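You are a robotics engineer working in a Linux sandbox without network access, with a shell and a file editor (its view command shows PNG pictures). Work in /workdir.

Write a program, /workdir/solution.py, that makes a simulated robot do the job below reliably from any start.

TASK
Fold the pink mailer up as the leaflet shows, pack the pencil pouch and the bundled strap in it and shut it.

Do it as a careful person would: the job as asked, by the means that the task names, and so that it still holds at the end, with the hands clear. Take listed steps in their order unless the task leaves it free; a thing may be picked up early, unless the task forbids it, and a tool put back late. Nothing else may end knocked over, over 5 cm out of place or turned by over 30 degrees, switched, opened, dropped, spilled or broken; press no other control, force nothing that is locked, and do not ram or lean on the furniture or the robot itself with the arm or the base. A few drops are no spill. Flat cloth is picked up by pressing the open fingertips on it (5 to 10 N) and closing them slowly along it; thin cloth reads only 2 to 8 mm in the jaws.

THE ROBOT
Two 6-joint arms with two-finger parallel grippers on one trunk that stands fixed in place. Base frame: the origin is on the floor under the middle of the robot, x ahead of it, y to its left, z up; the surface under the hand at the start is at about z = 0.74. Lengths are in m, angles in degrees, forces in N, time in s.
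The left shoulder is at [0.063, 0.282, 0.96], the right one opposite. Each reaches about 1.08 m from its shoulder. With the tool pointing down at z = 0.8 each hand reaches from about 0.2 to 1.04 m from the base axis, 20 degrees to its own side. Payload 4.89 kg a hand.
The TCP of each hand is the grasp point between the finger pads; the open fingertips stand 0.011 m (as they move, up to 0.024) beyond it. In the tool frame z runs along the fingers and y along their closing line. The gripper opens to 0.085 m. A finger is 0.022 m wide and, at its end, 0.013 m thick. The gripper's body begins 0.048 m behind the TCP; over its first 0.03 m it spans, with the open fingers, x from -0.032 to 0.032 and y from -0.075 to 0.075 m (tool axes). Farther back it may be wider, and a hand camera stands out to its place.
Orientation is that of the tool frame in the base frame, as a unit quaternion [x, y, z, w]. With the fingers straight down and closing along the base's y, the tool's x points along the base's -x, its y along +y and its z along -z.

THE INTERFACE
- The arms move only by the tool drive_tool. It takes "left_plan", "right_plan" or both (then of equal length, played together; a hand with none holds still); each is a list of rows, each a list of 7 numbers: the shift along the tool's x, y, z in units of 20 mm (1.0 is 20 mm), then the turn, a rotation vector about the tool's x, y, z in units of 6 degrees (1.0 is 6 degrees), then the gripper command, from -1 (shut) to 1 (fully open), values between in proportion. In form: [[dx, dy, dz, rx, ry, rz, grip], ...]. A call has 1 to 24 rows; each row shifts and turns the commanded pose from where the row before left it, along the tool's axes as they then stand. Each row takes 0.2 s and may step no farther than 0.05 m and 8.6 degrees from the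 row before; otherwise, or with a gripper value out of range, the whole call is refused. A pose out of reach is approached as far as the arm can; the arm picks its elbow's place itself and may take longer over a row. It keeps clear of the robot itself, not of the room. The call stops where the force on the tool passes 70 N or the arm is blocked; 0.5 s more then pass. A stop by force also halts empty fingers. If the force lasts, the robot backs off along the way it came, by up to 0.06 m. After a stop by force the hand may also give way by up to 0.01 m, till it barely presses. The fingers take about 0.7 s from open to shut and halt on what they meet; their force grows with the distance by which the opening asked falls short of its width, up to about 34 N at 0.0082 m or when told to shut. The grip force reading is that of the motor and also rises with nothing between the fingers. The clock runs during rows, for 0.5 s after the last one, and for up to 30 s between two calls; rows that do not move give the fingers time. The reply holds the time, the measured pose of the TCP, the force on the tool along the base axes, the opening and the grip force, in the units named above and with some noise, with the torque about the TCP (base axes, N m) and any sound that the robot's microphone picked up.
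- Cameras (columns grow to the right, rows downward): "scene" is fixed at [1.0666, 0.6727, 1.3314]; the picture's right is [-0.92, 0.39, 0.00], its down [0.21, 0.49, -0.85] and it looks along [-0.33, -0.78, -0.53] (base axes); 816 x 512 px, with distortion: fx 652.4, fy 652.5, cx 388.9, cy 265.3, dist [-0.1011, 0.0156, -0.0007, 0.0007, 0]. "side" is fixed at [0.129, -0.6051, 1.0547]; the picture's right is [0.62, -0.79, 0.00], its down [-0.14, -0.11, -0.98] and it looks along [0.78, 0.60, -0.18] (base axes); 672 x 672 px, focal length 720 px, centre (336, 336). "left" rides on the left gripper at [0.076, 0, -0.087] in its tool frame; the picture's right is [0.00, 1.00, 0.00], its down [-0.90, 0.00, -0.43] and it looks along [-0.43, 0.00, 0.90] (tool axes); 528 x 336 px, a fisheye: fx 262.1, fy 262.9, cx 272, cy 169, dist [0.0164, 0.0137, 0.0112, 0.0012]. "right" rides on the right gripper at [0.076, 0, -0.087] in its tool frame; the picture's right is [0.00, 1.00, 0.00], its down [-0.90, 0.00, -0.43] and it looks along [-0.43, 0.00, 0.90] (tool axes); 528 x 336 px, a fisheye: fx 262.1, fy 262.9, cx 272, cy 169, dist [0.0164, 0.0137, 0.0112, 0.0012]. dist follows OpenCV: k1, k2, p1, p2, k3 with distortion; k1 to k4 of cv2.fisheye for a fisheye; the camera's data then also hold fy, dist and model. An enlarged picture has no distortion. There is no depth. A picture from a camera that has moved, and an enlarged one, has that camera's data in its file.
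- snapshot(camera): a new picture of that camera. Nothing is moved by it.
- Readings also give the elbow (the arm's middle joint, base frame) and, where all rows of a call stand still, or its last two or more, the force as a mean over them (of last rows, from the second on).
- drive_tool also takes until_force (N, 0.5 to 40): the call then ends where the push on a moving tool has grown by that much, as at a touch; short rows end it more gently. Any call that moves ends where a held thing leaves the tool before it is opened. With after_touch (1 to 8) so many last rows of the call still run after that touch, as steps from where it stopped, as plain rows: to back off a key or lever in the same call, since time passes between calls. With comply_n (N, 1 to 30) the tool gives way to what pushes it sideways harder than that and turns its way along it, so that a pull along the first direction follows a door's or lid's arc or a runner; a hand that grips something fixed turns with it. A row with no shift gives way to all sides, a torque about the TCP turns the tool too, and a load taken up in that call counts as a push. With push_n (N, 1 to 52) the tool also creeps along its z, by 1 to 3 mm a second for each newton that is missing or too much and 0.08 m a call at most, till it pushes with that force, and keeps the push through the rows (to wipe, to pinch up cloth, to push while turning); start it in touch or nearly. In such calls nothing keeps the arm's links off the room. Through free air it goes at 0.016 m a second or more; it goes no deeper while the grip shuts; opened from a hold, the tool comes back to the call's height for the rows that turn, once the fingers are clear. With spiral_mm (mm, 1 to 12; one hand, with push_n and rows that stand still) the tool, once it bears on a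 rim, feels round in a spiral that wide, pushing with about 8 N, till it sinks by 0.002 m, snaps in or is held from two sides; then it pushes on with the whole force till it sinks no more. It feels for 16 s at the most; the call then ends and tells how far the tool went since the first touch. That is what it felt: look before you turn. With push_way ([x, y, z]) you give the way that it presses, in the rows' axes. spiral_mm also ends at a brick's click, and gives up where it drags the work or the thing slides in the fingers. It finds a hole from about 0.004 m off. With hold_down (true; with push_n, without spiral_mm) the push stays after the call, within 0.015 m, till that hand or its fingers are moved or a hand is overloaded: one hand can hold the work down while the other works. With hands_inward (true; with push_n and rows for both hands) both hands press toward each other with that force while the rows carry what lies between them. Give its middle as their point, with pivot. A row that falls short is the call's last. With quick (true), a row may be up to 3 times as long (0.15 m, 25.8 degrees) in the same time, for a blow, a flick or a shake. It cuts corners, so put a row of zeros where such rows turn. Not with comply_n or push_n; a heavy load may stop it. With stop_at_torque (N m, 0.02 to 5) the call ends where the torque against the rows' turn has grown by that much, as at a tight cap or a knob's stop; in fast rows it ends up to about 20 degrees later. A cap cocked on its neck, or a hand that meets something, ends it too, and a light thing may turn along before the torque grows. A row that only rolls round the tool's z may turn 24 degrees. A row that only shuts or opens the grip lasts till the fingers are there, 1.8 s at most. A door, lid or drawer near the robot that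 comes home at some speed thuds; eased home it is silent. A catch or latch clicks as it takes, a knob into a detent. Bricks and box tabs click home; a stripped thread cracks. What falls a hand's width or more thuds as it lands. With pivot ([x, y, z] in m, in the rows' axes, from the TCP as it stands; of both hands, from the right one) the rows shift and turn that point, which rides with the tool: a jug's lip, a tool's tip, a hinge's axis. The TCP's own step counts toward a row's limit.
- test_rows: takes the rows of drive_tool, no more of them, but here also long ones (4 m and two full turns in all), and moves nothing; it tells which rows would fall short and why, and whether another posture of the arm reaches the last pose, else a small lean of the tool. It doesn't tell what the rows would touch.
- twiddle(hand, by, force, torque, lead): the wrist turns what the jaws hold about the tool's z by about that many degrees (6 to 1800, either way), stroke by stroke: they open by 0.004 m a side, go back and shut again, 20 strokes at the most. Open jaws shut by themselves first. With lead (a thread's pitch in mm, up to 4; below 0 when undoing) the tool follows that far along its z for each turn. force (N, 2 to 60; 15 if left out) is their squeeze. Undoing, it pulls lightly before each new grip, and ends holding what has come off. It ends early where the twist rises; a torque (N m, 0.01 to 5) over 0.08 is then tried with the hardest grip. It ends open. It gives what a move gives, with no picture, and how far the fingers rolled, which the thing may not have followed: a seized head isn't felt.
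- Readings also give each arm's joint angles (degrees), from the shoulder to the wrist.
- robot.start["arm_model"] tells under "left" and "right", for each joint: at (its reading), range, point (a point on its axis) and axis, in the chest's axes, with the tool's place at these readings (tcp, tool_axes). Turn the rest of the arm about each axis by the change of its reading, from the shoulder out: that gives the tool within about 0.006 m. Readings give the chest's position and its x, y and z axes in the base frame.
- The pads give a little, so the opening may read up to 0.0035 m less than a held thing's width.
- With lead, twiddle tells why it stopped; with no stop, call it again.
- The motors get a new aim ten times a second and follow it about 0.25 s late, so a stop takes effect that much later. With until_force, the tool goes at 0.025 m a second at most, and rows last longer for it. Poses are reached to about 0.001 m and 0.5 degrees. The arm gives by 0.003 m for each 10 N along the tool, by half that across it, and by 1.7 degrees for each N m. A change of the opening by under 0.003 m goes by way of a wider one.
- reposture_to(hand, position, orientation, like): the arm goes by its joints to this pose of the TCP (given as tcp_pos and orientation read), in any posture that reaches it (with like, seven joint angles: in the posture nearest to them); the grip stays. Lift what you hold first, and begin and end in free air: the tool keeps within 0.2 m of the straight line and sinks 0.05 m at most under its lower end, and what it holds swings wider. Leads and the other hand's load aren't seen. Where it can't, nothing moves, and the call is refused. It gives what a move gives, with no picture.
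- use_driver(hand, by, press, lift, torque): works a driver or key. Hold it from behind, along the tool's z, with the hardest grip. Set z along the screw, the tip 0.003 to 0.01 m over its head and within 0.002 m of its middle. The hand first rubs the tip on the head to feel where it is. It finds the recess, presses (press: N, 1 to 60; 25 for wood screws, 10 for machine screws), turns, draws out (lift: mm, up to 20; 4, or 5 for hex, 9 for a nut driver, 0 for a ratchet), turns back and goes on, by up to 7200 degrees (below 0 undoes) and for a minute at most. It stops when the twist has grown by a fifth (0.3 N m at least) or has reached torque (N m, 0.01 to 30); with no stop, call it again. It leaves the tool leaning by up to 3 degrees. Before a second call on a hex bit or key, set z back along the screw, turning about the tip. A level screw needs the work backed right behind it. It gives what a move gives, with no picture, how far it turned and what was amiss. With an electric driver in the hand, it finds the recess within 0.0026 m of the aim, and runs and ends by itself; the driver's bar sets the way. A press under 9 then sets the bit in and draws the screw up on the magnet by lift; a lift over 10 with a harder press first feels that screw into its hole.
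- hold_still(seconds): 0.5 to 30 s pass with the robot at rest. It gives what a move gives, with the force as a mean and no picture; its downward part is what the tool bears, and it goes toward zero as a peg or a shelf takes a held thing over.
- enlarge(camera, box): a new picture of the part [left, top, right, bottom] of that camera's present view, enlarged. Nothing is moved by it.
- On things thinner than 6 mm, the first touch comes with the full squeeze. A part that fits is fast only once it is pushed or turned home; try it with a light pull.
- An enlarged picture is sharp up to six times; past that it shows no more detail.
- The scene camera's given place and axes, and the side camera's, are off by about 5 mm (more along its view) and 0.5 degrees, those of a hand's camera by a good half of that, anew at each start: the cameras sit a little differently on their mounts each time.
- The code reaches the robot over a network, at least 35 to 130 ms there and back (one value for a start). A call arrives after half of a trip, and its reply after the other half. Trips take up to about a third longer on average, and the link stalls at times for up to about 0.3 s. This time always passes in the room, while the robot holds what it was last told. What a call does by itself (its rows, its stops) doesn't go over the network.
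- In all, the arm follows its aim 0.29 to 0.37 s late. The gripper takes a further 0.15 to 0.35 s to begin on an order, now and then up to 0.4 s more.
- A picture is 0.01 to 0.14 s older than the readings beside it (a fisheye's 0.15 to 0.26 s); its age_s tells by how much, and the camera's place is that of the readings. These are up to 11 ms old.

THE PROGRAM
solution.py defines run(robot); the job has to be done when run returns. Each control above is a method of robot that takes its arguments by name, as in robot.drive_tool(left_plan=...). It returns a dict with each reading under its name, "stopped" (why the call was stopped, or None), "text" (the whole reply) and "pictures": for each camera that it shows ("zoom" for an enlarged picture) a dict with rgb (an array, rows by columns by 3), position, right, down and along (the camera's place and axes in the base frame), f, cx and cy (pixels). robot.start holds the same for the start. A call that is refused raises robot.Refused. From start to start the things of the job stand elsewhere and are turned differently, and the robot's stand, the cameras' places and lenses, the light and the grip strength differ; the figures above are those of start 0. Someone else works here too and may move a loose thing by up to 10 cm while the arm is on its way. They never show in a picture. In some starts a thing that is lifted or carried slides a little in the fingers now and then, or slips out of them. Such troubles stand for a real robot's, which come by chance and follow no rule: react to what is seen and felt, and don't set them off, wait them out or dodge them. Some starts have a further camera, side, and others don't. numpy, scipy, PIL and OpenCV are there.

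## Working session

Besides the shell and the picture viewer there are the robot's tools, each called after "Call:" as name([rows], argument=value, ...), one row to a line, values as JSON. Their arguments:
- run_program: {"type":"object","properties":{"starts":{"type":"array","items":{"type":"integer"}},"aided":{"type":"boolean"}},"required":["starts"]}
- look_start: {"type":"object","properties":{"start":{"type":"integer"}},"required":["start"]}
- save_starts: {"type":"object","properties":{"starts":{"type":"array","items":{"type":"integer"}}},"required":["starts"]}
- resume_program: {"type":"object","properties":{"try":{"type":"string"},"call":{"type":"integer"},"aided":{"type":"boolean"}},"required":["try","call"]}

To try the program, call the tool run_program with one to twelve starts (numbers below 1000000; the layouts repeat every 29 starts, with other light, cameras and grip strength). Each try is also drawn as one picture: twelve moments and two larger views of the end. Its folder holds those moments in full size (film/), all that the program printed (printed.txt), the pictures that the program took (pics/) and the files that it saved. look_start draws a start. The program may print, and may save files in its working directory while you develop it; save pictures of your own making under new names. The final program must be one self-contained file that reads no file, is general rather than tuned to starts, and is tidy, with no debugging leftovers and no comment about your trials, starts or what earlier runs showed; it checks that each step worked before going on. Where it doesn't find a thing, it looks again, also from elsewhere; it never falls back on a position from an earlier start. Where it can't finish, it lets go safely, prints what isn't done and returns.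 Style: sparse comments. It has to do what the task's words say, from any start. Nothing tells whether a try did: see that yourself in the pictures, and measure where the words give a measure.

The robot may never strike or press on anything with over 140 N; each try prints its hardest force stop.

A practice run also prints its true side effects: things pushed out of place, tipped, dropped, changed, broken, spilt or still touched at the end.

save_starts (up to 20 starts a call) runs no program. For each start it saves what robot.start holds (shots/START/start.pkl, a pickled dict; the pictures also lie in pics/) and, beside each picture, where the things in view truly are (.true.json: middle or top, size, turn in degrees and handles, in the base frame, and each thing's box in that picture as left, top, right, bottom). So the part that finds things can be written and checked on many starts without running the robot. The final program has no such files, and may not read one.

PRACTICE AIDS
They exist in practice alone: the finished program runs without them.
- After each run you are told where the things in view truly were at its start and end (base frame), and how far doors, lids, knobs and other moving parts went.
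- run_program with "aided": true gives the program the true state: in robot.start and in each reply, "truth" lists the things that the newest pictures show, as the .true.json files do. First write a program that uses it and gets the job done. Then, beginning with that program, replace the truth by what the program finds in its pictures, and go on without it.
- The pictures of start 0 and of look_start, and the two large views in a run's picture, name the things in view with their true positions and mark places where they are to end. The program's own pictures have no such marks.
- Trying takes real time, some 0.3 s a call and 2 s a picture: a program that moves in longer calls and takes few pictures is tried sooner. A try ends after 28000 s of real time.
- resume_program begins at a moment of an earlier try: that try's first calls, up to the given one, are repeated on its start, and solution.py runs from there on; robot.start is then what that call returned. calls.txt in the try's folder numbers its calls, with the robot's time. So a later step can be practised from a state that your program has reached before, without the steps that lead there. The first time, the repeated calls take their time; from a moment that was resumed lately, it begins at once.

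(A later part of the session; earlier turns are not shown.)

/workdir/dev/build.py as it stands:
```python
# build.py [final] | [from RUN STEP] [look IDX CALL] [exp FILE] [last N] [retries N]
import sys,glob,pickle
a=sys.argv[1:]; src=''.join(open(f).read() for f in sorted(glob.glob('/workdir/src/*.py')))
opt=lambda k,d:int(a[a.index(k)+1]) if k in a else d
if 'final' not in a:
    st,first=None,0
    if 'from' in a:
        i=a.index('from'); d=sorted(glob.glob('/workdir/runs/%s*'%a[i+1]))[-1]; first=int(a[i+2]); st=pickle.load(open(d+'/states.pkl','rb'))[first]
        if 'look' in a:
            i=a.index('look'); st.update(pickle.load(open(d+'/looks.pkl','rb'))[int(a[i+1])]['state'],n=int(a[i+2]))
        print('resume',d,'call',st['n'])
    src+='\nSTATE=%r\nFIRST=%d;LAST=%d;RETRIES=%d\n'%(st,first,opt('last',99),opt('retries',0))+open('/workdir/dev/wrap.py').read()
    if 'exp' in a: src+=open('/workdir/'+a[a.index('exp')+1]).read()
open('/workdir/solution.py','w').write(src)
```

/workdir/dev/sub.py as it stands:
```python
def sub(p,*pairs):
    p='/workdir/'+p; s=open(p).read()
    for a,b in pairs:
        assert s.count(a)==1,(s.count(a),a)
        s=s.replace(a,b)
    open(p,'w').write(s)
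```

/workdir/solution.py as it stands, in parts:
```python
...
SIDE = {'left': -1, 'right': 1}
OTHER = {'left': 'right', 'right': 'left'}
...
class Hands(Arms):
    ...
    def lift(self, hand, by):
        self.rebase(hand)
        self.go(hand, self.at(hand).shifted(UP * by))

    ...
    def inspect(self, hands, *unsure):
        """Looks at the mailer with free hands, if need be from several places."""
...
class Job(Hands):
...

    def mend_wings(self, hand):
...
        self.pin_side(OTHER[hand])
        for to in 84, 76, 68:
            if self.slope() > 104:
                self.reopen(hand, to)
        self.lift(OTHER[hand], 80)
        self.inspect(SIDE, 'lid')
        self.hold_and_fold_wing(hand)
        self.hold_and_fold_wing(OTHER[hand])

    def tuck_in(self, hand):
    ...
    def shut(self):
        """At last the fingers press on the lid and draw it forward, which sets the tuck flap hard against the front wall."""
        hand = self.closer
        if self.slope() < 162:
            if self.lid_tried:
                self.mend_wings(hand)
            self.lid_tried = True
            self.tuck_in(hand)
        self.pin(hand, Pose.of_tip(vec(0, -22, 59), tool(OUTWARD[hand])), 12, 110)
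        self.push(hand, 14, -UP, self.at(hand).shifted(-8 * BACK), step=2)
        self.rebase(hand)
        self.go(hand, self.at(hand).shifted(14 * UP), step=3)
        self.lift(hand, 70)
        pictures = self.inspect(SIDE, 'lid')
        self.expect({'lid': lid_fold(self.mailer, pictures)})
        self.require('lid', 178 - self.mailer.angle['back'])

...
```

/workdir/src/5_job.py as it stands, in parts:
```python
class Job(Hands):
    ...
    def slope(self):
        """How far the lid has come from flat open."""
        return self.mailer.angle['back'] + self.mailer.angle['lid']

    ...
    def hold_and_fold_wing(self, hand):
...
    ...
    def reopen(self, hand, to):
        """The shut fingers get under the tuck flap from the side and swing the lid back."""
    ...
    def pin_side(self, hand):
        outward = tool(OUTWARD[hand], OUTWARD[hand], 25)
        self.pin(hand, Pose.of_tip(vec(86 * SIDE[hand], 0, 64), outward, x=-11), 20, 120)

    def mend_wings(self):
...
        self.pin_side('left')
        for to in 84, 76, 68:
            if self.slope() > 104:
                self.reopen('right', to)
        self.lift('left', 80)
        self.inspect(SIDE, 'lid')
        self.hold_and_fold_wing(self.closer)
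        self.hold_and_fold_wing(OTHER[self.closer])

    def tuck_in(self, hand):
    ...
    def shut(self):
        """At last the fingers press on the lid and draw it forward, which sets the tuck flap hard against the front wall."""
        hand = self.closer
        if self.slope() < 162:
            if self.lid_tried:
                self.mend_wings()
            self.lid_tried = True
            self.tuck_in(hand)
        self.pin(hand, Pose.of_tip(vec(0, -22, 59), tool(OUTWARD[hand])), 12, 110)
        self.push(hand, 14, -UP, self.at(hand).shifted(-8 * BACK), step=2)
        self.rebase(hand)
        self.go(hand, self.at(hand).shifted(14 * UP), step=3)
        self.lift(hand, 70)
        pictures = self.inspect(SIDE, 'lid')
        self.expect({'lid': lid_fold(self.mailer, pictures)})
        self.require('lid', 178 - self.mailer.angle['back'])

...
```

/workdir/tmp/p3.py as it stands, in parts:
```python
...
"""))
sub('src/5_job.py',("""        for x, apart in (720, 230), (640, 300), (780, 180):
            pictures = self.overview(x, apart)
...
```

```bash
cd /workdir; python - <<'E'
import sys; sys.path.insert(0,'dev')
from sub import sub
sub('src/5_job.py',
("""    def mend_wings(self):
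        \"\"\"Opens a lid that has caught and folds both wings once more.\"\"\"
        self.pin_side('left')
        for to in 84, 76, 68:
            if self.slope() > 104:
                self.reopen('right', to)
        self.lift('left', 80)
        self.inspect(SIDE, 'lid')
        self.hold_and_fold_wing(self.closer)
        self.hold_and_fold_wing(OTHER[self.closer])
""","""    def mend_wings(self, hand):
        \"\"\"Opens a lid that has caught and folds both wings once more.\"\"\"
        self.pin_side(OTHER[hand])
        for to in 84, 76, 68:
            if self.slope() > 104:
                self.reopen(hand, to)
        self.lift(OTHER[hand], 80)
        self.inspect(SIDE, 'lid')
        self.hold_and_fold_wing(hand)
        self.hold_and_fold_wing(OTHER[hand])
"""),("self.mend_wings()","self.mend_wings(hand)"))
E
python dev/build.py final; cp solution.py tmp/final_v6.py; diff tmp/final_v5.py solution.py; python -m pyflakes solution.py 2>/dev/null; awk 'length>130' solution.py; (MEND=1 timeout 200 python dev/mock.py 16 arms > tmp/o1.txt & timeout 200 python dev/mock.py 10 14 > tmp/o2.txt; wait); cat tmp/o1.txt tmp/o2.txt; python -c "
print([n%29 for n in (670509,390894,115482,444605,969448,836658,859020,638621,442294,622038,566999,675083)],[n%29 for n in (944350,491922,294868,173504,76936,339352,324455,194584,260448,173968,783184,468048)])"
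```

```text
781,783c781,784
<             for name in unsure:
<                 mailer = refold(mailer, pictures, name)
<             if unsure:
---
>             for _ in range(3 if unsure else 0):
>                 frame = mailer.frame
>                 for name in unsure:
>                     mailer = refold(mailer, pictures, name)
784a786,787
>                 if mailer.frame.apart(frame) < 6:
>                     break
818a822
>         self.lid_tried = False
834c838
<                 ('folding the other wing', self.second_wing, ['lid', 'tuck']),
---
>                 ('folding the other wing', lambda: self.hold_and_fold_wing(self.closer), ['lid', 'tuck']),
929c933
<         """Near the front edge of the bench, clear of the items and as squarely before the robot as can be."""
---
>         """Near the front edge of the bench, clear of the items, squarely before the robot and not too close to it."""
932c936
<             return min(room, 45) + 2 * min(room, 30) - .2 * abs(frame.o[1]) - max(0, far)
---
>             return min(room, 45) + 2 * min(room, 30) - .2 * abs(frame.o[1]) - max(0, far) - max(0, 540 - frame.o[0])
1028c1032
<         for wall, j, out, aside in ('back', 1, 31, vec(-5 * k, 48, 0)), ('front', -1, 27, vec(0, -28, 0)):
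---
>         for wall, j, out, aside, run in ('back', 1, 31, vec(-5 * k, 48, 0), 70), ('front', -1, 27, vec(0, -28, 0), 35):
1035c1039
<             self.approach(hand, sweep(0).shifted(aside), 70, 120)
---
>             self.approach(hand, sweep(0).shifted(aside), run, 120)
1257c1261
<         """Brings the item beside the mailer. Returns the hand, its lean and how far the item has slid in it."""
---
>         """Brings the item beside the mailer. Returns the hand, its lean, its path and how far the item has slid in it."""
1278c1282,1283
<         self.go(hand, *(pose.jaws(item.width - 12) for pose in path), step=20, swing=6)
---
>         path = [pose.jaws(item.width - 12) for pose in path]
>         self.go(hand, *path, step=20, swing=6)
1282c1287
<         return hand, lean, item.slid(*self.look(hand), held)
---
>         return hand, lean, path, item.slid(*self.look(hand), held)
1291c1296,1297
<         return item.find(pictures, self.mailer.frame.o, 50, FAINT, BENCH + floor, PINK) is not None
---
>         found = item.find(pictures, self.mailer.frame.o, 50, FAINT, BENCH + floor, PINK)
>         return found is not None and abs(self.mailer.frame.into(found.o)[0]) < 30
1301c1307
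<             hand, lean, slid = self.pick(item)
---
>             hand, lean, path, slid = self.pick(item)
1312c1318,1320
<         self.go(hand, near, step=12)
---
>         if self.go(hand, near, step=5, until_force=4):
>             self.go(hand, over, *path[::-1], step=20, swing=6)
>             raise Trouble('the %s has met a wall' % item.name)
1340,1342c1348,1349
<     def fold_wing(self, hand):
<         k, (mailer, tilt) = SIDE[hand], self.lid()
< 
---
>     def fold_wing(self, hand, give):
>         """Sweeps the wing flat against the lid, which gives way by so many degrees."""
1344c1351,1352
<             R = tilt @ turn(UP, -k * np.interp(angle, (90, 150), (0, 30))) @ from_side(hand, 60)
---
>             mailer, tilt = self.lid(self.slope() - np.interp(angle, (120, 174), (0, give)))
>             R = tilt @ turn(UP, -SIDE[hand] * np.interp(angle, (90, 150), (0, 30))) @ from_side(hand, 60)
1347c1355
<         self.approach(hand, sweep(0).shifted(20 * tilt @ BACK), 60, 200)
---
>         self.approach(hand, sweep(0).shifted(20 * self.lid()[1] @ BACK), 60, 200)
1360c1368
<         self.fold_wing(hand)
---
>         self.fold_wing(hand, 1)
1364c1372
<         self.require(hand + ' wing', 65)
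---
>         self.require(hand + ' wing', 50)
1369,1370c1377,1379
<     def second_wing(self):
<         hand, holder = self.closer, OTHER[self.closer]
---
>     def hold_and_fold_wing(self, hand):
>         """The other hand holds the mailer by a side wall, after setting it back if it has left its place."""
>         holder = OTHER[hand]
1373a1383,1388
>         if self.mailer.frame.apart(self.place) > 25:
>             self.mailer = Mailer(self.place, self.mailer.angle)
>             self.stand_by(hand, height=200)
>             self.go(holder, pinch, step=6, swing=2)
>             self.inspect([hand])
>             pinch = self.at(holder)
1376c1391
<         self.fold_wing(hand)
---
>         self.fold_wing(hand, 10)
1380c1395
<         self.require(hand + ' wing', 65)
---
>         self.require(hand + ' wing', 50)
1392a1408,1422
>     def pin_side(self, hand):
>         outward = tool(OUTWARD[hand], OUTWARD[hand], 25)
>         self.pin(hand, Pose.of_tip(vec(86 * SIDE[hand], 0, 64), outward, x=-11), 20, 120)
> 
>     def mend_wings(self, hand):
>         """Opens a lid that has caught and folds both wings once more."""
>         self.pin_side(OTHER[hand])
>         for to in 84, 76, 68:
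>             if self.slope() > 104:
>                 self.reopen(hand, to)
>         self.lift(OTHER[hand], 80)
>         self.inspect(SIDE, 'lid')
>         self.hold_and_fold_wing(hand)
>         self.hold_and_fold_wing(OTHER[hand])
> 
1411,1415c1441
<         outward = tool(OUTWARD[holder], OUTWARD[holder], 25)
<         self.pin(holder, Pose.of_tip(vec(86 * SIDE[holder], 0, 64), outward, x=-11), 20, 120)
<         for to in 84, 76, 68:
<             if self.slope() > 104:
<                 self.reopen(hand, to)
---
>         self.pin_side(holder)
1431a1458,1460
>             if self.lid_tried:
>                 self.mend_wings(hand)
>             self.lid_tried = True
16 at [546. -49.] -74 right [('left', 0), ('right', 12)] calls 316 t622
     g the right wall | arms 11 (('link', 'link'), ['roll_side:1148'])
     acking the pouch | left box 2 ('fol', ['pack:1322'])
     lap and one wing | left J6 8 ['fold_wing:1356']
10 at [546. -49.] -74 right [('left', 0), ('right', 0)] calls 250 t482
     acking the pouch | left box 2 ('fol', ['pack:1322'])
     acking the strap | right J3 6 ['fetch:1250']
     lap and one wing | left J6 8 ['fold_wing:1356']
14 at [546. -49.] -74 right [('left', 0), ('right', 12)] calls 251 t491
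     acking the pouch | left box 2 ('fol', ['pack:1322'])
     lap and one wing | left J6 8 ['fold_wing:1356']
[0, 3, 4, 6, 7, 8, 11, 12, 15, 17, 20, 21] [23, 24, 25, 26, 28, 23, 3, 23, 28, 26, 10, 17]
```

```bash
cd /workdir; python - <<'E'
import random,glob
random.seed(9177); used={int(d.split('start')[1]) for d in glob.glob('runs/*start*')}
def pick(ls):
    r=[29*random.randrange(100,34000)+l for l in ls]; assert not used&set(r); return r
a,b=pick([1,16,14,10,22,5,0,3,4,6,7,8]),pick([11,12,15,17,20,21,23,24,26,28,2,9]); print(a); print(b)
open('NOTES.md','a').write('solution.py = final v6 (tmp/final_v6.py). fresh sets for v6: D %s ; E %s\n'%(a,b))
E
cmp solution.py tmp/final_v6.py && echo same
```

```text
[387673, 849484, 134313, 431617, 134756, 669731, 878584, 431958, 92978, 65981, 134306, 665500]
[810909, 965567, 657735, 946345, 474837, 768724, 134670, 843373, 14091, 192443, 940878, 359551]
same
```

Call:
run_program(starts=[387673,849484,134313,431617,134756,669731,878584,431958,92978,65981,134306,665500], aided=false)

```text
start 387673: the program ran to its end; ended at 682 s after 331 calls; force stops 0; side effects: none; picture: runs/092_start387673/film.png
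truly, at the start (base frame, m): pink mailer middle [0.562, -0.038, 0.741], turned -44.0 degrees; pencil pouch middle [0.57, 0.246, 0.749], turned 22.0 degrees; pink mailer inside top [0.565, -0.035, 0.743], turned -44.0 degrees; bundled strap middle [0.868, -0.076, 0.748], turned -49.0 degrees; pink mailer right front ear middle [0.586, -0.174, 0.741], turned to -0.0 degrees (shut 90.0, open 0.0); pink mailer right inner wall middle [0.696, -0.166, 0.741], turned to 0.0 degrees (shut 90.0, open 0.0); pink mailer right wall top middle [0.673, -0.144, 0.741], turned to 0.0 degrees (shut 90.0, open 0.0); pink mailer right outer wall middle [0.649, -0.121, 0.741], turned to -0.0 degrees (shut 90.0, open 0.0); pivot pin middle [0.838, -0.322, 0.763], turned -45.0 degrees; pink mailer front wall middle [0.505, -0.098, 0.741], turned to 0.0 degrees (shut 90.0, open 0.0); pink mailer right back ear middle [0.699, -0.056, 0.741], turned to 0.0 degrees (shut 90.0, open 0.0); pink mailer left lid wing middle [0.604, 0.152, 0.741], turned to 0.0 degrees (shut 90.0, open 0.0); leaflet middle [0.892, 0.229, 0.873], turned -44.0 degrees; return spring middle [0.887, -0.272, 0.755], turned -45.0 degrees; pink mailer tuck flap middle [0.731, 0.138, 0.741], turned to -0.0 degrees (shut 90.0, open 0.0); pink mailer lid middle [0.677, 0.081, 0.741], turned to -0.0 degrees (shut 90.0, open 0.0)
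truly, at the end (base frame, m): pink mailer middle [0.54, -0.045, 0.741], turned -77.0 degrees; pencil pouch middle [0.533, -0.042, 0.752], turned -77.0 degrees; pink mailer inside top [0.544, -0.044, 0.743], turned -77.0 degrees; bundled strap middle [0.534, -0.046, 0.769], turned -77.0 degrees; pink mailer right wall top middle [0.56, -0.13, 0.8], turned to 92.3 degrees (shut 90.0, open 0.0); pink mailer left wall top middle [0.52, 0.041, 0.801], turned to 90.4 degrees (shut 90.0, open 0.0); pink mailer right outer wall middle [0.561, -0.133, 0.771], turned to 89.5 degrees (shut 90.0, open 0.0); pink mailer right front ear middle [0.529, -0.137, 0.771], turned to 89.4 degrees (shut 90.0, open 0.0); pink mailer left outer wall middle [0.519, 0.044, 0.771], turned to 89.5 degrees (shut 90.0, open 0.0); pink mailer left front ear middle [0.488, 0.033, 0.771], turned to 89.4 degrees (shut 90.0, open 0.0); pink mailer right lid wing middle [0.559, -0.121, 0.777], turned to 91.1 degrees (shut 90.0, open 0.0); pink mailer right inner wall middle [0.559, -0.126, 0.771], turned to 87.0 degrees (shut 90.0, open 0.0); pink mailer left lid wing middle [0.522, 0.033, 0.777], turned to 90.2 degrees (shut 90.0, open 0.0); pink mailer left inner wall middle [0.52, 0.037, 0.771], turned to 88.9 degrees (shut 90.0, open 0.0); pink mailer right back ear middle [0.589, -0.123, 0.769], turned to 89.5 degrees (shut 90.0, open 0.0); pink mailer left back ear middle [0.549, 0.047, 0.769], turned to 89.5 degrees (shut 90.0, open 0.0)
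truly, parts that move: pink mailer right front ear turns from 90 (shut) to 0 (open) degrees: -0 at the start, -1.2 to 152.4 on the way, 89.4 at the end; pink mailer right inner wall turns from 90 (shut) to 0 (open) degrees: 0 at the start, 0 to 109.1 on the way, 87 at the end; pink mailer right wall top turns from 90 (shut) to 0 (open) degrees: 0 at the start, 0 to 94.6 on the way, 92.3 at the end; pink mailer right outer wall turns from 90 (shut) to 0 (open) degrees: -0 at the start, -0.1 to 90.4 on the way, 89.5 at the end; pink mailer front wall turns from 90 (shut) to 0 (open) degrees: 0 at the start, 0 to 96.8 on the way, 86.3 at the end; pink mailer right back ear turns from 90 (shut) to 0 (open) degrees: 0 at the start, -30.5 to 145.3 on the way, 89.5 at the end; pink mailer left lid wing turns from 90 (shut) to 0 (open) degrees: 0 at the start, 0 to 172 on the way, 90.2 at the end; pink mailer tuck flap turns from 90 (shut) to 0 (open) degrees: -0 at the start, -0 to 115.5 on the way, 88.1 at the end
The mailer is folded, packed and shut.

start 849484: the program ran to its end; ended at 686 s after 332 calls; force stops 0; side effects: none; picture: runs/092_start849484/film.png
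truly, at the start (base frame, m): pink mailer middle [0.673, -0.091, 0.741], turned -14.0 degrees; pencil pouch middle [0.601, 0.253, 0.749], turned -33.0 degrees; pink mailer inside top [0.674, -0.087, 0.743], turned -14.0 degrees; bundled strap middle [0.945, -0.077, 0.748], turned -135.0 degrees; pink mailer left lid wing middle [0.615, 0.094, 0.741], turned to 0.0 degrees (shut 90.0, open 0.0); pink mailer tuck flap middle [0.732, 0.145, 0.741], turned to -0.0 degrees (shut 90.0, open 0.0); pink mailer right front ear middle [0.761, -0.198, 0.741], turned to -0.0 degrees (shut 90.0, open 0.0); pivot pin middle [0.838, -0.322, 0.763], turned -45.0 degrees; pink mailer front wall middle [0.653, -0.172, 0.741], turned to 0.0 degrees (shut 90.0, open 0.0); leaflet middle [0.877, 0.233, 0.873], turned -50.0 degrees; pink mailer lid middle [0.713, 0.069, 0.741], turned to -0.0 degrees (shut 90.0, open 0.0); return spring middle [0.887, -0.272, 0.755], turned -45.0 degrees; pink mailer left back ear middle [0.585, 0.015, 0.741], turned to 0.0 degrees (shut 90.0, open 0.0); press ram middle [0.944, -0.216, 0.791], turned -45.0 degrees; pink mailer right outer wall middle [0.79, -0.121, 0.741], turned to -0.0 degrees (shut 90.0, open 0.0); ball grip middle [0.898, -0.382, 0.758], turned -45.0 degrees
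truly, at the end (base frame, m): pink mailer middle [0.546, -0.056, 0.741], turned -76.0 degrees; pencil pouch middle [0.538, -0.054, 0.752], turned -76.0 degrees; pink mailer inside top [0.55, -0.055, 0.743], turned -76.0 degrees; bundled strap middle [0.54, -0.057, 0.769], turned -76.0 degrees; pink mailer right wall top middle [0.568, -0.141, 0.8], turned to 92.8 degrees (shut 90.0, open 0.0); pink mailer left wall top middle [0.524, 0.029, 0.8], turned to 91.1 degrees (shut 90.0, open 0.0); pink mailer right outer wall middle [0.569, -0.144, 0.771], turned to 89.5 degrees (shut 90.0, open 0.0); pink mailer right front ear middle [0.536, -0.149, 0.771], turned to 89.4 degrees (shut 90.0, open 0.0); pink mailer left outer wall middle [0.523, 0.032, 0.771], turned to 89.5 degrees (shut 90.0, open 0.0); pink mailer left front ear middle [0.493, 0.021, 0.771], turned to 89.4 degrees (shut 90.0, open 0.0); pink mailer right lid wing middle [0.566, -0.133, 0.777], turned to 90.5 degrees (shut 90.0, open 0.0); pink mailer right inner wall middle [0.567, -0.137, 0.771], turned to 86.5 degrees (shut 90.0, open 0.0); pink mailer left lid wing middle [0.527, 0.021, 0.777], turned to 90.2 degrees (shut 90.0, open 0.0); pink mailer left inner wall middle [0.525, 0.025, 0.771], turned to 88.2 degrees (shut 90.0, open 0.0); pink mailer right back ear middle [0.596, -0.134, 0.769], turned to 89.5 degrees (shut 90.0, open 0.0); pink mailer left back ear middle [0.553, 0.036, 0.769], turned to 89.5 degrees (shut 90.0, open 0.0)
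truly, parts that move: pink mailer left lid wing turns from 90 (shut) to 0 (open) degrees: 0 at the start, 0 to 172 on the way, 90.2 at the end; pink mailer tuck flap turns from 90 (shut) to 0 (open) degrees: -0 at the start, -0 to 115.3 on the way, 88.3 at the end; pink mailer right front ear turns from 90 (shut) to 0 (open) degrees: -0 at the start, -1.2 to 156.6 on the way, 89.4 at the end; pink mailer front wall turns from 90 (shut) to 0 (open) degrees: 0 at the start, 0 to 97 on the way, 85.8 at the end; pink mailer lid turns from 90 (shut) to 0 (open) degrees: -0 at the start, -6.8 to 94.6 on the way, 91.2 at the end; pink mailer left back ear turns from 90 (shut) to 0 (open) degrees: 0 at the start, -29.4 to 150.6 on the way, 89.5 at the end; pink mailer right outer wall turns from 90 (shut) to 0 (open) degrees: -0 at the start, -0.1 to 90.4 on the way, 89.5 at the end; pink mailer right wall top turns from 90 (shut) to 0 (open) degrees: 0 at the start, 0 to 94.6 on the way, 92.8 at the end
The mailer is folded, packed and shut.

start 134313: the program ran to its end; ended at 656 s after 324 calls; force stops 0; side effects: none; picture: runs/092_start134313/film.png
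truly, at the start (base frame, m): pink mailer middle [0.594, -0.061, 0.741], turned -59.0 degrees; pencil pouch middle [0.602, 0.24, 0.749], turned 114.0 degrees; pink mailer inside top [0.598, -0.059, 0.743], turned -59.0 degrees; bundled strap middle [0.925, -0.064, 0.748], turned 174.0 degrees; leaflet middle [0.852, 0.252, 0.873], turned -42.0 degrees; pink mailer right inner wall middle [0.689, -0.22, 0.741], turned to 0.0 degrees (shut 90.0, open 0.0); pink mailer left lid wing middle [0.685, 0.111, 0.741], turned to 0.0 degrees (shut 90.0, open 0.0); pink mailer right wall top middle [0.673, -0.193, 0.741], turned to 0.0 degrees (shut 90.0, open 0.0); pink mailer right front ear middle [0.581, -0.199, 0.741], turned to -0.0 degrees (shut 90.0, open 0.0); pink mailer right outer wall middle [0.656, -0.164, 0.741], turned to -0.0 degrees (shut 90.0, open 0.0); pivot pin middle [0.838, -0.321, 0.763], turned -45.0 degrees; pink mailer left back ear middle [0.608, 0.076, 0.741], turned to 0.0 degrees (shut 90.0, open 0.0); pink mailer left inner wall middle [0.499, 0.098, 0.741], turned to 0.0 degrees (shut 90.0, open 0.0); pink mailer right back ear middle [0.722, -0.114, 0.741], turned to 0.0 degrees (shut 90.0, open 0.0); pink mailer left wall top middle [0.516, 0.071, 0.741], turned to 0.0 degrees (shut 90.0, open 0.0); return spring middle [0.888, -0.272, 0.755], turned -45.0 degrees
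truly, at the end (base frame, m): pink mailer middle [0.548, -0.055, 0.741], turned -75.0 degrees; pencil pouch middle [0.543, -0.058, 0.752], turned -74.0 degrees; pink mailer inside top [0.552, -0.054, 0.743], turned -75.0 degrees; bundled strap middle [0.543, -0.055, 0.769], turned -75.0 degrees; pink mailer right wall top middle [0.571, -0.14, 0.8], turned to 92.5 degrees (shut 90.0, open 0.0); pink mailer left wall top middle [0.525, 0.03, 0.801], turned to 90.4 degrees (shut 90.0, open 0.0); pink mailer right outer wall middle [0.572, -0.143, 0.771], turned to 89.5 degrees (shut 90.0, open 0.0); pink mailer right front ear middle [0.54, -0.148, 0.771], turned to 89.4 degrees (shut 90.0, open 0.0); pink mailer left outer wall middle [0.524, 0.033, 0.771], turned to 89.5 degrees (shut 90.0, open 0.0); pink mailer left front ear middle [0.494, 0.021, 0.771], turned to 89.4 degrees (shut 90.0, open 0.0); pink mailer right lid wing middle [0.571, -0.131, 0.777], turned to 90.3 degrees (shut 90.0, open 0.0); pink mailer right inner wall middle [0.57, -0.136, 0.771], turned to 86.8 degrees (shut 90.0, open 0.0); pink mailer left lid wing middle [0.529, 0.022, 0.777], turned to 89.9 degrees (shut 90.0, open 0.0); pink mailer left inner wall middle [0.526, 0.026, 0.771], turned to 88.9 degrees (shut 90.0, open 0.0); pink mailer right back ear middle [0.6, -0.132, 0.77], turned to 89.5 degrees (shut 90.0, open 0.0); pink mailer left back ear middle [0.554, 0.037, 0.77], turned to 89.5 degrees (shut 90.0, open 0.0)
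truly, parts that move: pink mailer right inner wall turns from 90 (shut) to 0 (open) degrees: 0 at the start, 0 to 109.3 on the way, 86.8 at the end; pink mailer left lid wing turns from 90 (shut) to 0 (open) degrees: 0 at the start, 0 to 172 on the way, 89.9 at the end; pink mailer right wall top turns from 90 (shut) to 0 (open) degrees: 0 at the start, 0 to 94.3 on the way, 92.5 at the end; pink mailer right front ear turns from 90 (shut) to 0 (open) degrees: -0 at the start, -0.9 to 154.4 on the way, 89.4 at the end; pink mailer right outer wall turns from 90 (shut) to 0 (open) degrees: -0 at the start, -0.1 to 90.4 on the way, 89.5 at the end; pink mailer left back ear turns from 90 (shut) to 0 (open) degrees: 0 at the start, -31.9 to 148.6 on the way, 89.5 at the end; pink mailer left inner wall turns from 90 (shut) to 0 (open) degrees: 0 at the start, 0 to 99.6 on the way, 88.9 at the end; pink mailer right back ear turns from 90 (shut) to 0 (open) degrees: 0 at the start, -32 to 147.8 on the way, 89.5 at the end
The mailer is folded, packed and shut.

start 431617: the program ran to its end; ended at 692 s after 332 calls; force stops 0; side effects: none; picture: runs/092_start431617/film.png
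truly, at the start (base frame, m): pink mailer middle [0.638, -0.105, 0.741], turned -21.0 degrees; pencil pouch middle [0.589, 0.25, 0.749], turned 11.0 degrees; pink mailer inside top [0.639, -0.101, 0.743], turned -21.0 degrees; bundled strap middle [0.905, -0.102, 0.748], turned 78.0 degrees; pink mailer front wall middle [0.608, -0.183, 0.741], turned to 0.0 degrees (shut 90.0, open 0.0); pink mailer right front ear middle [0.712, -0.222, 0.741], turned to -0.0 degrees (shut 90.0, open 0.0); pink mailer left front ear middle [0.505, -0.142, 0.741], turned to -0.0 degrees (shut 90.0, open 0.0); leaflet middle [0.837, 0.279, 0.873], turned -42.0 degrees; pink mailer left lid wing middle [0.603, 0.086, 0.741], turned to 0.0 degrees (shut 90.0, open 0.0); pink mailer tuck flap middle [0.726, 0.122, 0.741], turned to -0.0 degrees (shut 90.0, open 0.0); pink mailer right outer wall middle [0.75, -0.148, 0.741], turned to -0.0 degrees (shut 90.0, open 0.0); pink mailer left outer wall middle [0.525, -0.062, 0.741], turned to -0.0 degrees (shut 90.0, open 0.0); pink mailer right wall top middle [0.781, -0.16, 0.741], turned to 0.0 degrees (shut 90.0, open 0.0); pink mailer left wall top middle [0.495, -0.05, 0.741], turned to 0.0 degrees (shut 90.0, open 0.0); pink mailer lid middle [0.697, 0.049, 0.741], turned to -0.0 degrees (shut 90.0, open 0.0); pink mailer back wall middle [0.668, -0.027, 0.741], turned to -0.0 degrees (shut 90.0, open 0.0)
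truly, at the end (base frame, m): pink mailer middle [0.548, -0.058, 0.741], turned -72.0 degrees; pencil pouch middle [0.541, -0.056, 0.752], turned -72.0 degrees; pink mailer inside top [0.552, -0.057, 0.743], turned -72.0 degrees; bundled strap middle [0.544, -0.058, 0.769], turned 109.0 degrees; pink mailer right wall top middle [0.575, -0.141, 0.8], turned to 91.2 degrees (shut 90.0, open 0.0); pink mailer left wall top middle [0.52, 0.026, 0.801], turned to 90.2 degrees (shut 90.0, open 0.0); pink mailer right outer wall middle [0.576, -0.144, 0.771], turned to 89.5 degrees (shut 90.0, open 0.0); pink mailer right front ear middle [0.544, -0.151, 0.771], turned to 89.4 degrees (shut 90.0, open 0.0); pink mailer left outer wall middle [0.519, 0.029, 0.771], turned to 89.5 degrees (shut 90.0, open 0.0); pink mailer left front ear middle [0.49, 0.015, 0.771], turned to 89.4 degrees (shut 90.0, open 0.0); pink mailer right lid wing middle [0.573, -0.133, 0.777], turned to 90.6 degrees (shut 90.0, open 0.0); pink mailer right inner wall middle [0.574, -0.138, 0.771], turned to 88.1 degrees (shut 90.0, open 0.0); pink mailer left lid wing middle [0.524, 0.018, 0.777], turned to 90.4 degrees (shut 90.0, open 0.0); pink mailer left inner wall middle [0.522, 0.022, 0.772], turned to 89.1 degrees (shut 90.0, open 0.0); pink mailer right back ear middle [0.603, -0.132, 0.769], turned to 89.5 degrees (shut 90.0, open 0.0); pink mailer left back ear middle [0.549, 0.035, 0.769], turned to 89.5 degrees (shut 90.0, open 0.0)
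truly, parts that move: pink mailer front wall turns from 90 (shut) to 0 (open) degrees: 0 at the start, 0 to 97.5 on the way, 86.1 at the end; pink mailer right front ear turns from 90 (shut) to 0 (open) degrees: -0 at the start, -1.2 to 150.7 on the way, 89.4 at the end; pink mailer left front ear turns from 90 (shut) to 0 (open) degrees: -0 at the start, -1.2 to 147.4 on the way, 89.4 at the end; pink mailer left lid wing turns from 90 (shut) to 0 (open) degrees: 0 at the start, 0 to 172 on the way, 90.4 at the end; pink mailer tuck flap turns from 90 (shut) to 0 (open) degrees: -0 at the start, -0 to 120.8 on the way, 88.3 at the end; pink mailer right outer wall turns from 90 (shut) to 0 (open) degrees: -0 at the start, -0.2 to 90.4 on the way, 89.5 at the end; pink mailer left outer wall turns from 90 (shut) to 0 (open) degrees: -0 at the start, -0 to 90.4 on the way, 89.5 at the end; pink mailer right wall top turns from 90 (shut) to 0 (open) degrees: 0 at the start, 0 to 94.1 on the way, 91.2 at the end
The mailer is folded, packed and shut.

start 134756: the program ran to its end; ended at 720 s after 369 calls; force stops 0; side effects: none; picture: runs/092_start134756/film.png
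truly, at the start (base frame, m): pink mailer middle [0.719, -0.144, 0.741], turned -76.0 degrees; pencil pouch middle [0.722, 0.123, 0.749], turned -10.0 degrees; pink mailer inside top [0.723, -0.143, 0.743], turned -76.0 degrees; bundled strap middle [0.91, -0.325, 0.748], turned -155.0 degrees; press ram middle [0.815, -0.47, 0.791], turned -90.0 degrees; return spring middle [0.735, -0.47, 0.755], turned -90.0 degrees; pivot pin middle [0.665, -0.47, 0.763], turned -90.0 degrees; pink mailer right inner wall middle [0.765, -0.324, 0.741], turned to 0.0 degrees (shut 90.0, open 0.0); pink mailer right wall top middle [0.757, -0.293, 0.741], turned to 0.0 degrees (shut 90.0, open 0.0); pink mailer right front ear middle [0.667, -0.272, 0.741], turned to -0.0 degrees (shut 90.0, open 0.0); pink mailer right outer wall middle [0.749, -0.261, 0.741], turned to -0.0 degrees (shut 90.0, open 0.0); lower die middle [0.815, -0.528, 0.762], turned -90.0 degrees; ball grip middle [0.665, -0.555, 0.758], turned -90.0 degrees; upper die middle [0.735, -0.555, 0.752], turned -90.0 degrees; die block middle [0.815, -0.526, 0.751], turned -90.0 degrees; pink mailer left inner wall middle [0.673, 0.035, 0.741], turned to 0.0 degrees (shut 90.0, open 0.0)
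truly, at the end (base frame, m): pink mailer middle [0.611, -0.143, 0.741], turned -89.0 degrees; pencil pouch middle [0.606, -0.144, 0.752], turned -89.0 degrees; pink mailer inside top [0.615, -0.143, 0.743], turned -89.0 degrees; bundled strap middle [0.604, -0.142, 0.769], turned -89.0 degrees; pink mailer right wall top middle [0.612, -0.231, 0.8], turned to 91.9 degrees (shut 90.0, open 0.0); pink mailer left wall top middle [0.61, -0.055, 0.801], turned to 89.6 degrees (shut 90.0, open 0.0); pivot pin middle [0.665, -0.47, 0.763], turned -90.0 degrees; pink mailer right outer wall middle [0.612, -0.234, 0.771], turned to 89.5 degrees (shut 90.0, open 0.0); pink mailer right front ear middle [0.58, -0.231, 0.771], turned to 89.4 degrees (shut 90.0, open 0.0); pink mailer left outer wall middle [0.61, -0.052, 0.771], turned to 89.5 degrees (shut 90.0, open 0.0); pink mailer left front ear middle [0.578, -0.056, 0.771], turned to 89.4 degrees (shut 90.0, open 0.0); pink mailer right inner wall middle [0.612, -0.227, 0.771], turned to 87.4 degrees (shut 90.0, open 0.0); pink mailer right lid wing middle [0.615, -0.222, 0.777], turned to 90.6 degrees (shut 90.0, open 0.0); pink mailer left inner wall middle [0.61, -0.059, 0.772], turned to 89.7 degrees (shut 90.0, open 0.0); pink mailer left lid wing middle [0.614, -0.063, 0.777], turned to 89.9 degrees (shut 90.0, open 0.0); pink mailer right back ear middle [0.643, -0.23, 0.77], turned to 89.5 degrees (shut 90.0, open 0.0)
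truly, parts that move: pink mailer right inner wall turns from 90 (shut) to 0 (open) degrees: 0 at the start, 0 to 101.7 on the way, 87.4 at the end; pink mailer right wall top turns from 90 (shut) to 0 (open) degrees: 0 at the start, 0 to 93.8 on the way, 91.9 at the end; pink mailer right front ear turns from 90 (shut) to 0 (open) degrees: -0 at the start, -1.2 to 145.8 on the way, 89.4 at the end; pink mailer right outer wall turns from 90 (shut) to 0 (open) degrees: -0 at the start, -0.1 to 90.4 on the way, 89.5 at the end; pink mailer left inner wall turns from 90 (shut) to 0 (open) degrees: 0 at the start, 0 to 109.6 on the way, 89.7 at the end; pink mailer front wall turns from 90 (shut) to 0 (open) degrees: 0 at the start, 0 to 96.4 on the way, 86.3 at the end; pink mailer right back ear turns from 90 (shut) to 0 (open) degrees: 0 at the start, -28.4 to 149.7 on the way, 89.5 at the end; pink mailer back wall turns from 90 (shut) to 0 (open) degrees: -0 at the start, -0 to 151.3 on the way, 88.9 at the end
Trying again, as the mailer has slipped.
The mailer is folded, packed and shut.

start 669731: the program ran to its end; ended at 689 s after 323 calls; force stops 0; side effects: none; picture: runs/092_start669731/film.png
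truly, at the start (base frame, m): pink mailer middle [0.75, -0.11, 0.741], turned -87.0 degrees; pencil pouch middle [0.907, 0.161, 0.749], turned 5.0 degrees; pink mailer inside top [0.754, -0.109, 0.743], turned -87.0 degrees; bundled strap middle [0.868, -0.297, 0.748], turned 141.0 degrees; pink mailer right front ear middle [0.674, -0.226, 0.741], turned to -0.0 degrees (shut 90.0, open 0.0); pivot pin middle [0.715, -0.42, 0.763], turned -90.0 degrees; pink mailer right inner wall middle [0.761, -0.295, 0.741], turned to 0.0 degrees (shut 90.0, open 0.0); pink mailer right wall top middle [0.759, -0.263, 0.741], turned to 0.0 degrees (shut 90.0, open 0.0); pink mailer right outer wall middle [0.757, -0.23, 0.741], turned to -0.0 degrees (shut 90.0, open 0.0); pink mailer left front ear middle [0.661, -0.004, 0.741], turned to -0.0 degrees (shut 90.0, open 0.0); return spring middle [0.785, -0.42, 0.755], turned -90.0 degrees; pink mailer left inner wall middle [0.739, 0.076, 0.741], turned to 0.0 degrees (shut 90.0, open 0.0); pink mailer front wall middle [0.667, -0.115, 0.741], turned to 0.0 degrees (shut 90.0, open 0.0); press ram middle [0.865, -0.42, 0.791], turned -90.0 degrees; pink mailer left wall top middle [0.741, 0.043, 0.741], turned to 0.0 degrees (shut 90.0, open 0.0); ball grip middle [0.715, -0.505, 0.758], turned -90.0 degrees
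truly, at the end (base frame, m): pink mailer middle [0.673, -0.035, 0.741], turned -91.0 degrees; pencil pouch middle [0.666, -0.034, 0.752], turned -91.0 degrees; pink mailer inside top [0.677, -0.035, 0.743], turned -91.0 degrees; bundled strap middle [0.667, -0.035, 0.769], turned -92.0 degrees; pink mailer left wall top middle [0.674, 0.053, 0.8], turned to 92.7 degrees (shut 90.0, open 0.0); pink mailer right wall top middle [0.671, -0.123, 0.801], turned to 90.4 degrees (shut 90.0, open 0.0); pink mailer left outer wall middle [0.674, 0.056, 0.771], turned to 89.5 degrees (shut 90.0, open 0.0); pink mailer left front ear middle [0.642, 0.053, 0.771], turned to 89.4 degrees (shut 90.0, open 0.0); pink mailer right outer wall middle [0.671, -0.126, 0.771], turned to 89.5 degrees (shut 90.0, open 0.0); pink mailer right front ear middle [0.639, -0.122, 0.771], turned to 89.4 degrees (shut 90.0, open 0.0); pink mailer left lid wing middle [0.676, 0.044, 0.777], turned to 90.8 degrees (shut 90.0, open 0.0); pink mailer left inner wall middle [0.674, 0.049, 0.771], turned to 86.6 degrees (shut 90.0, open 0.0); pink mailer right lid wing middle [0.673, -0.114, 0.777], turned to 90.0 degrees (shut 90.0, open 0.0); pink mailer right inner wall middle [0.671, -0.119, 0.771], turned to 88.9 degrees (shut 90.0, open 0.0); pink mailer left back ear middle [0.704, 0.052, 0.77], turned to 89.5 degrees (shut 90.0, open 0.0); pink mailer right back ear middle [0.701, -0.123, 0.77], turned to 89.5 degrees (shut 90.0, open 0.0)
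truly, parts that move: pink mailer right front ear turns from 90 (shut) to 0 (open) degrees: -0 at the start, -1.3 to 149.7 on the way, 89.4 at the end; pink mailer right inner wall turns from 90 (shut) to 0 (open) degrees: 0 at the start, 0 to 109 on the way, 88.9 at the end; pink mailer right wall top turns from 90 (shut) to 0 (open) degrees: 0 at the start, 0 to 94 on the way, 90.4 at the end; pink mailer right outer wall turns from 90 (shut) to 0 (open) degrees: -0 at the start, -0 to 90.3 on the way, 89.5 at the end; pink mailer left front ear turns from 90 (shut) to 0 (open) degrees: -0 at the start, -1.3 to 147.5 on the way, 89.4 at the end; pink mailer left inner wall turns from 90 (shut) to 0 (open) degrees: 0 at the start, 0 to 108.9 on the way, 86.6 at the end; pink mailer front wall turns from 90 (shut) to 0 (open) degrees: 0 at the start, 0 to 96.9 on the way, 86.5 at the end; pink mailer left wall top turns from 90 (shut) to 0 (open) degrees: 0 at the start, 0 to 94.2 on the way, 92.7 at the end
The mailer is folded, packed and shut.

start 878584: the program ran to its end; ended at 665 s after 347 calls; force stops 0; side effects: none; picture: runs/092_start878584/film.png
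truly, at the start (base frame, m): pink mailer middle [0.734, -0.047, 0.741], turned -104.0 degrees; pencil pouch middle [0.993, 0.095, 0.749], turned 93.0 degrees; pink mailer inside top [0.738, -0.048, 0.743], turned -104.0 degrees; bundled strap middle [0.948, -0.297, 0.748], turned -100.0 degrees; pivot pin middle [0.715, -0.47, 0.763], turned -90.0 degrees; return spring middle [0.785, -0.47, 0.755], turned -90.0 degrees; press ram middle [0.865, -0.47, 0.791], turned -90.0 degrees; pink mailer right inner wall middle [0.688, -0.227, 0.741], turned to 0.0 degrees (shut 90.0, open 0.0); ball grip middle [0.715, -0.555, 0.758], turned -90.0 degrees; pink mailer left front ear middle [0.682, 0.081, 0.741], turned to -0.0 degrees (shut 90.0, open 0.0); pink mailer right wall top middle [0.696, -0.196, 0.741], turned to 0.0 degrees (shut 90.0, open 0.0); upper die middle [0.785, -0.555, 0.752], turned -90.0 degrees; pink mailer right outer wall middle [0.704, -0.164, 0.741], turned to -0.0 degrees (shut 90.0, open 0.0); pink mailer front wall middle [0.654, -0.026, 0.741], turned to 0.0 degrees (shut 90.0, open 0.0); lower die middle [0.865, -0.528, 0.762], turned -90.0 degrees; pink mailer left wall top middle [0.772, 0.102, 0.741], turned to 0.0 degrees (shut 90.0, open 0.0)
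truly, at the end (base frame, m): pink mailer middle [0.664, -0.057, 0.741], turned -88.0 degrees; pencil pouch middle [0.657, -0.052, 0.752], turned 92.0 degrees; pink mailer inside top [0.668, -0.057, 0.743], turned -88.0 degrees; bundled strap middle [0.658, -0.058, 0.769], turned -88.0 degrees; pink mailer left wall top middle [0.661, 0.031, 0.8], turned to 90.8 degrees (shut 90.0, open 0.0); pink mailer right wall top middle [0.667, -0.144, 0.8], turned to 92.2 degrees (shut 90.0, open 0.0); pink mailer left outer wall middle [0.661, 0.034, 0.771], turned to 89.5 degrees (shut 90.0, open 0.0); pink mailer left front ear middle [0.629, 0.03, 0.771], turned to 89.4 degrees (shut 90.0, open 0.0); pink mailer right front ear middle [0.635, -0.145, 0.771], turned to 89.4 degrees (shut 90.0, open 0.0); pink mailer right outer wall middle [0.667, -0.148, 0.771], turned to 89.5 degrees (shut 90.0, open 0.0); pink mailer left lid wing middle [0.663, 0.023, 0.777], turned to 89.2 degrees (shut 90.0, open 0.0); pink mailer left inner wall middle [0.661, 0.027, 0.771], turned to 88.5 degrees (shut 90.0, open 0.0); pink mailer right lid wing middle [0.668, -0.136, 0.777], turned to 89.6 degrees (shut 90.0, open 0.0); pink mailer right inner wall middle [0.667, -0.141, 0.771], turned to 87.1 degrees (shut 90.0, open 0.0); pink mailer left back ear middle [0.691, 0.032, 0.769], turned to 89.5 degrees (shut 90.0, open 0.0); pink mailer right back ear middle [0.697, -0.143, 0.769], turned to 89.5 degrees (shut 90.0, open 0.0)
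truly, parts that move: pink mailer right inner wall turns from 90 (shut) to 0 (open) degrees: 0 at the start, 0 to 111.6 on the way, 87.1 at the end; pink mailer left front ear turns from 90 (shut) to 0 (open) degrees: -0 at the start, -1.1 to 150.6 on the way, 89.4 at the end; pink mailer right wall top turns from 90 (shut) to 0 (open) degrees: 0 at the start, 0 to 94.2 on the way, 92.2 at the end; pink mailer right outer wall turns from 90 (shut) to 0 (open) degrees: -0 at the start, -3.5 to 90.4 on the way, 89.5 at the end; pink mailer front wall turns from 90 (shut) to 0 (open) degrees: 0 at the start, 0 to 95.6 on the way, 85.8 at the end; pink mailer left wall top turns from 90 (shut) to 0 (open) degrees: 0 at the start, 0 to 93.9 on the way, 90.8 at the end; pink mailer right back ear turns from 90 (shut) to 0 (open) degrees: 0 at the start, -28.2 to 146.5 on the way, 89.5 at the end; pink mailer left inner wall turns from 90 (shut) to 0 (open) degrees: 0 at the start, 0 to 108.2 on the way, 88.5 at the end
The mailer is folded, packed and shut.

start 431958: the program ran to its end; ended at 682 s after 334 calls; force stops 0; side effects: none; picture: runs/092_start431958/film.png
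truly, at the start (base frame, m): pink mailer middle [0.749, 0.101, 0.741], turned -94.0 degrees; pencil pouch middle [0.968, 0.3, 0.749], turned -123.0 degrees; pink mailer inside top [0.753, 0.101, 0.743], turned -94.0 degrees; bundled strap middle [0.779, -0.179, 0.748], turned -32.0 degrees; pink mailer left front ear middle [0.674, 0.217, 0.741], turned to -0.0 degrees (shut 90.0, open 0.0); pink mailer left inner wall middle [0.76, 0.286, 0.741], turned to 0.0 degrees (shut 90.0, open 0.0); pink mailer left wall top middle [0.758, 0.254, 0.741], turned to 0.0 degrees (shut 90.0, open 0.0); pink mailer left outer wall middle [0.756, 0.221, 0.741], turned to -0.0 degrees (shut 90.0, open 0.0); pink mailer front wall middle [0.666, 0.106, 0.741], turned to 0.0 degrees (shut 90.0, open 0.0); pink mailer right front ear middle [0.66, -0.005, 0.741], turned to -0.0 degrees (shut 90.0, open 0.0); pivot pin middle [0.715, -0.27, 0.763], turned -90.0 degrees; pink mailer right inner wall middle [0.737, -0.084, 0.741], turned to 0.0 degrees (shut 90.0, open 0.0); pink mailer right wall top middle [0.739, -0.052, 0.741], turned to 0.0 degrees (shut 90.0, open 0.0); pink mailer left back ear middle [0.838, 0.207, 0.741], turned to 0.0 degrees (shut 90.0, open 0.0); pink mailer right outer wall middle [0.741, -0.019, 0.741], turned to -0.0 degrees (shut 90.0, open 0.0); ball grip middle [0.715, -0.355, 0.758], turned -90.0 degrees
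truly, at the end (base frame, m): pink mailer middle [0.662, 0.102, 0.741], turned -91.0 degrees; pencil pouch middle [0.658, 0.105, 0.752], turned 89.0 degrees; pink mailer inside top [0.666, 0.102, 0.743], turned -91.0 degrees; bundled strap middle [0.657, 0.104, 0.769], turned 89.0 degrees; pink mailer left wall top middle [0.664, 0.189, 0.8], turned to 91.5 degrees (shut 90.0, open 0.0); pink mailer right wall top middle [0.659, 0.014, 0.8], turned to 91.5 degrees (shut 90.0, open 0.0); pink mailer left outer wall middle [0.664, 0.193, 0.771], turned to 89.5 degrees (shut 90.0, open 0.0); pink mailer left front ear middle [0.632, 0.19, 0.771], turned to 89.4 degrees (shut 90.0, open 0.0); pink mailer right outer wall middle [0.659, 0.011, 0.771], turned to 89.5 degrees (shut 90.0, open 0.0); pink mailer right front ear middle [0.627, 0.015, 0.771], turned to 89.4 degrees (shut 90.0, open 0.0); pink mailer left lid wing middle [0.664, 0.181, 0.777], turned to 91.4 degrees (shut 90.0, open 0.0); pink mailer left inner wall middle [0.664, 0.185, 0.771], turned to 87.8 degrees (shut 90.0, open 0.0); pink mailer right lid wing middle [0.66, 0.022, 0.777], turned to 89.8 degrees (shut 90.0, open 0.0); pink mailer right inner wall middle [0.66, 0.018, 0.771], turned to 87.8 degrees (shut 90.0, open 0.0); pink mailer left back ear middle [0.693, 0.188, 0.769], turned to 89.5 degrees (shut 90.0, open 0.0); pink mailer right back ear middle [0.689, 0.013, 0.769], turned to 89.5 degrees (shut 90.0, open 0.0)
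truly, parts that move: pink mailer left front ear turns from 90 (shut) to 0 (open) degrees: -0 at the start, -1 to 150.7 on the way, 89.4 at the end; pink mailer left inner wall turns from 90 (shut) to 0 (open) degrees: 0 at the start, 0 to 109.4 on the way, 87.8 at the end; pink mailer left wall top turns from 90 (shut) to 0 (open) degrees: 0 at the start, 0 to 94.2 on the way, 91.5 at the end; pink mailer left outer wall turns from 90 (shut) to 0 (open) degrees: -0 at the start, -0 to 90.4 on the way, 89.5 at the end; pink mailer front wall turns from 90 (shut) to 0 (open) degrees: 0 at the start, 0 to 97.1 on the way, 86.2 at the end; pink mailer right front ear turns from 90 (shut) to 0 (open) degrees: -0 at the start, -1 to 153.9 on the way, 89.4 at the end; pink mailer right inner wall turns from 90 (shut) to 0 (open) degrees: 0 at the start, 0 to 108.8 on the way, 87.8 at the end; pink mailer right wall top turns from 90 (shut) to 0 (open) degrees: 0 at the start, 0 to 93.8 on the way, 91.5 at the end
The mailer is folded, packed and shut.

start 92978: the program ran to its end; ended at 788 s after 404 calls; force stops 0; side effects: none; picture: runs/092_start92978/film.png
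truly, at the start (base frame, m): pink mailer middle [0.708, 0.157, 0.741], turned -88.0 degrees; pencil pouch middle [0.968, 0.32, 0.749], turned -81.0 degrees; pink mailer inside top [0.712, 0.158, 0.743], turned -88.0 degrees; bundled strap middle [0.988, -0.068, 0.748], turned 99.0 degrees; pink mailer left front ear middle [0.622, 0.265, 0.741], turned to -0.0 degrees (shut 90.0, open 0.0); pink mailer left inner wall middle [0.701, 0.343, 0.741], turned to 0.0 degrees (shut 90.0, open 0.0); pink mailer left wall top middle [0.702, 0.311, 0.741], turned to 0.0 degrees (shut 90.0, open 0.0); pink mailer left outer wall middle [0.703, 0.278, 0.741], turned to -0.0 degrees (shut 90.0, open 0.0); pink mailer front wall middle [0.625, 0.154, 0.741], turned to 0.0 degrees (shut 90.0, open 0.0); pink mailer left back ear middle [0.786, 0.272, 0.741], turned to 0.0 degrees (shut 90.0, open 0.0)
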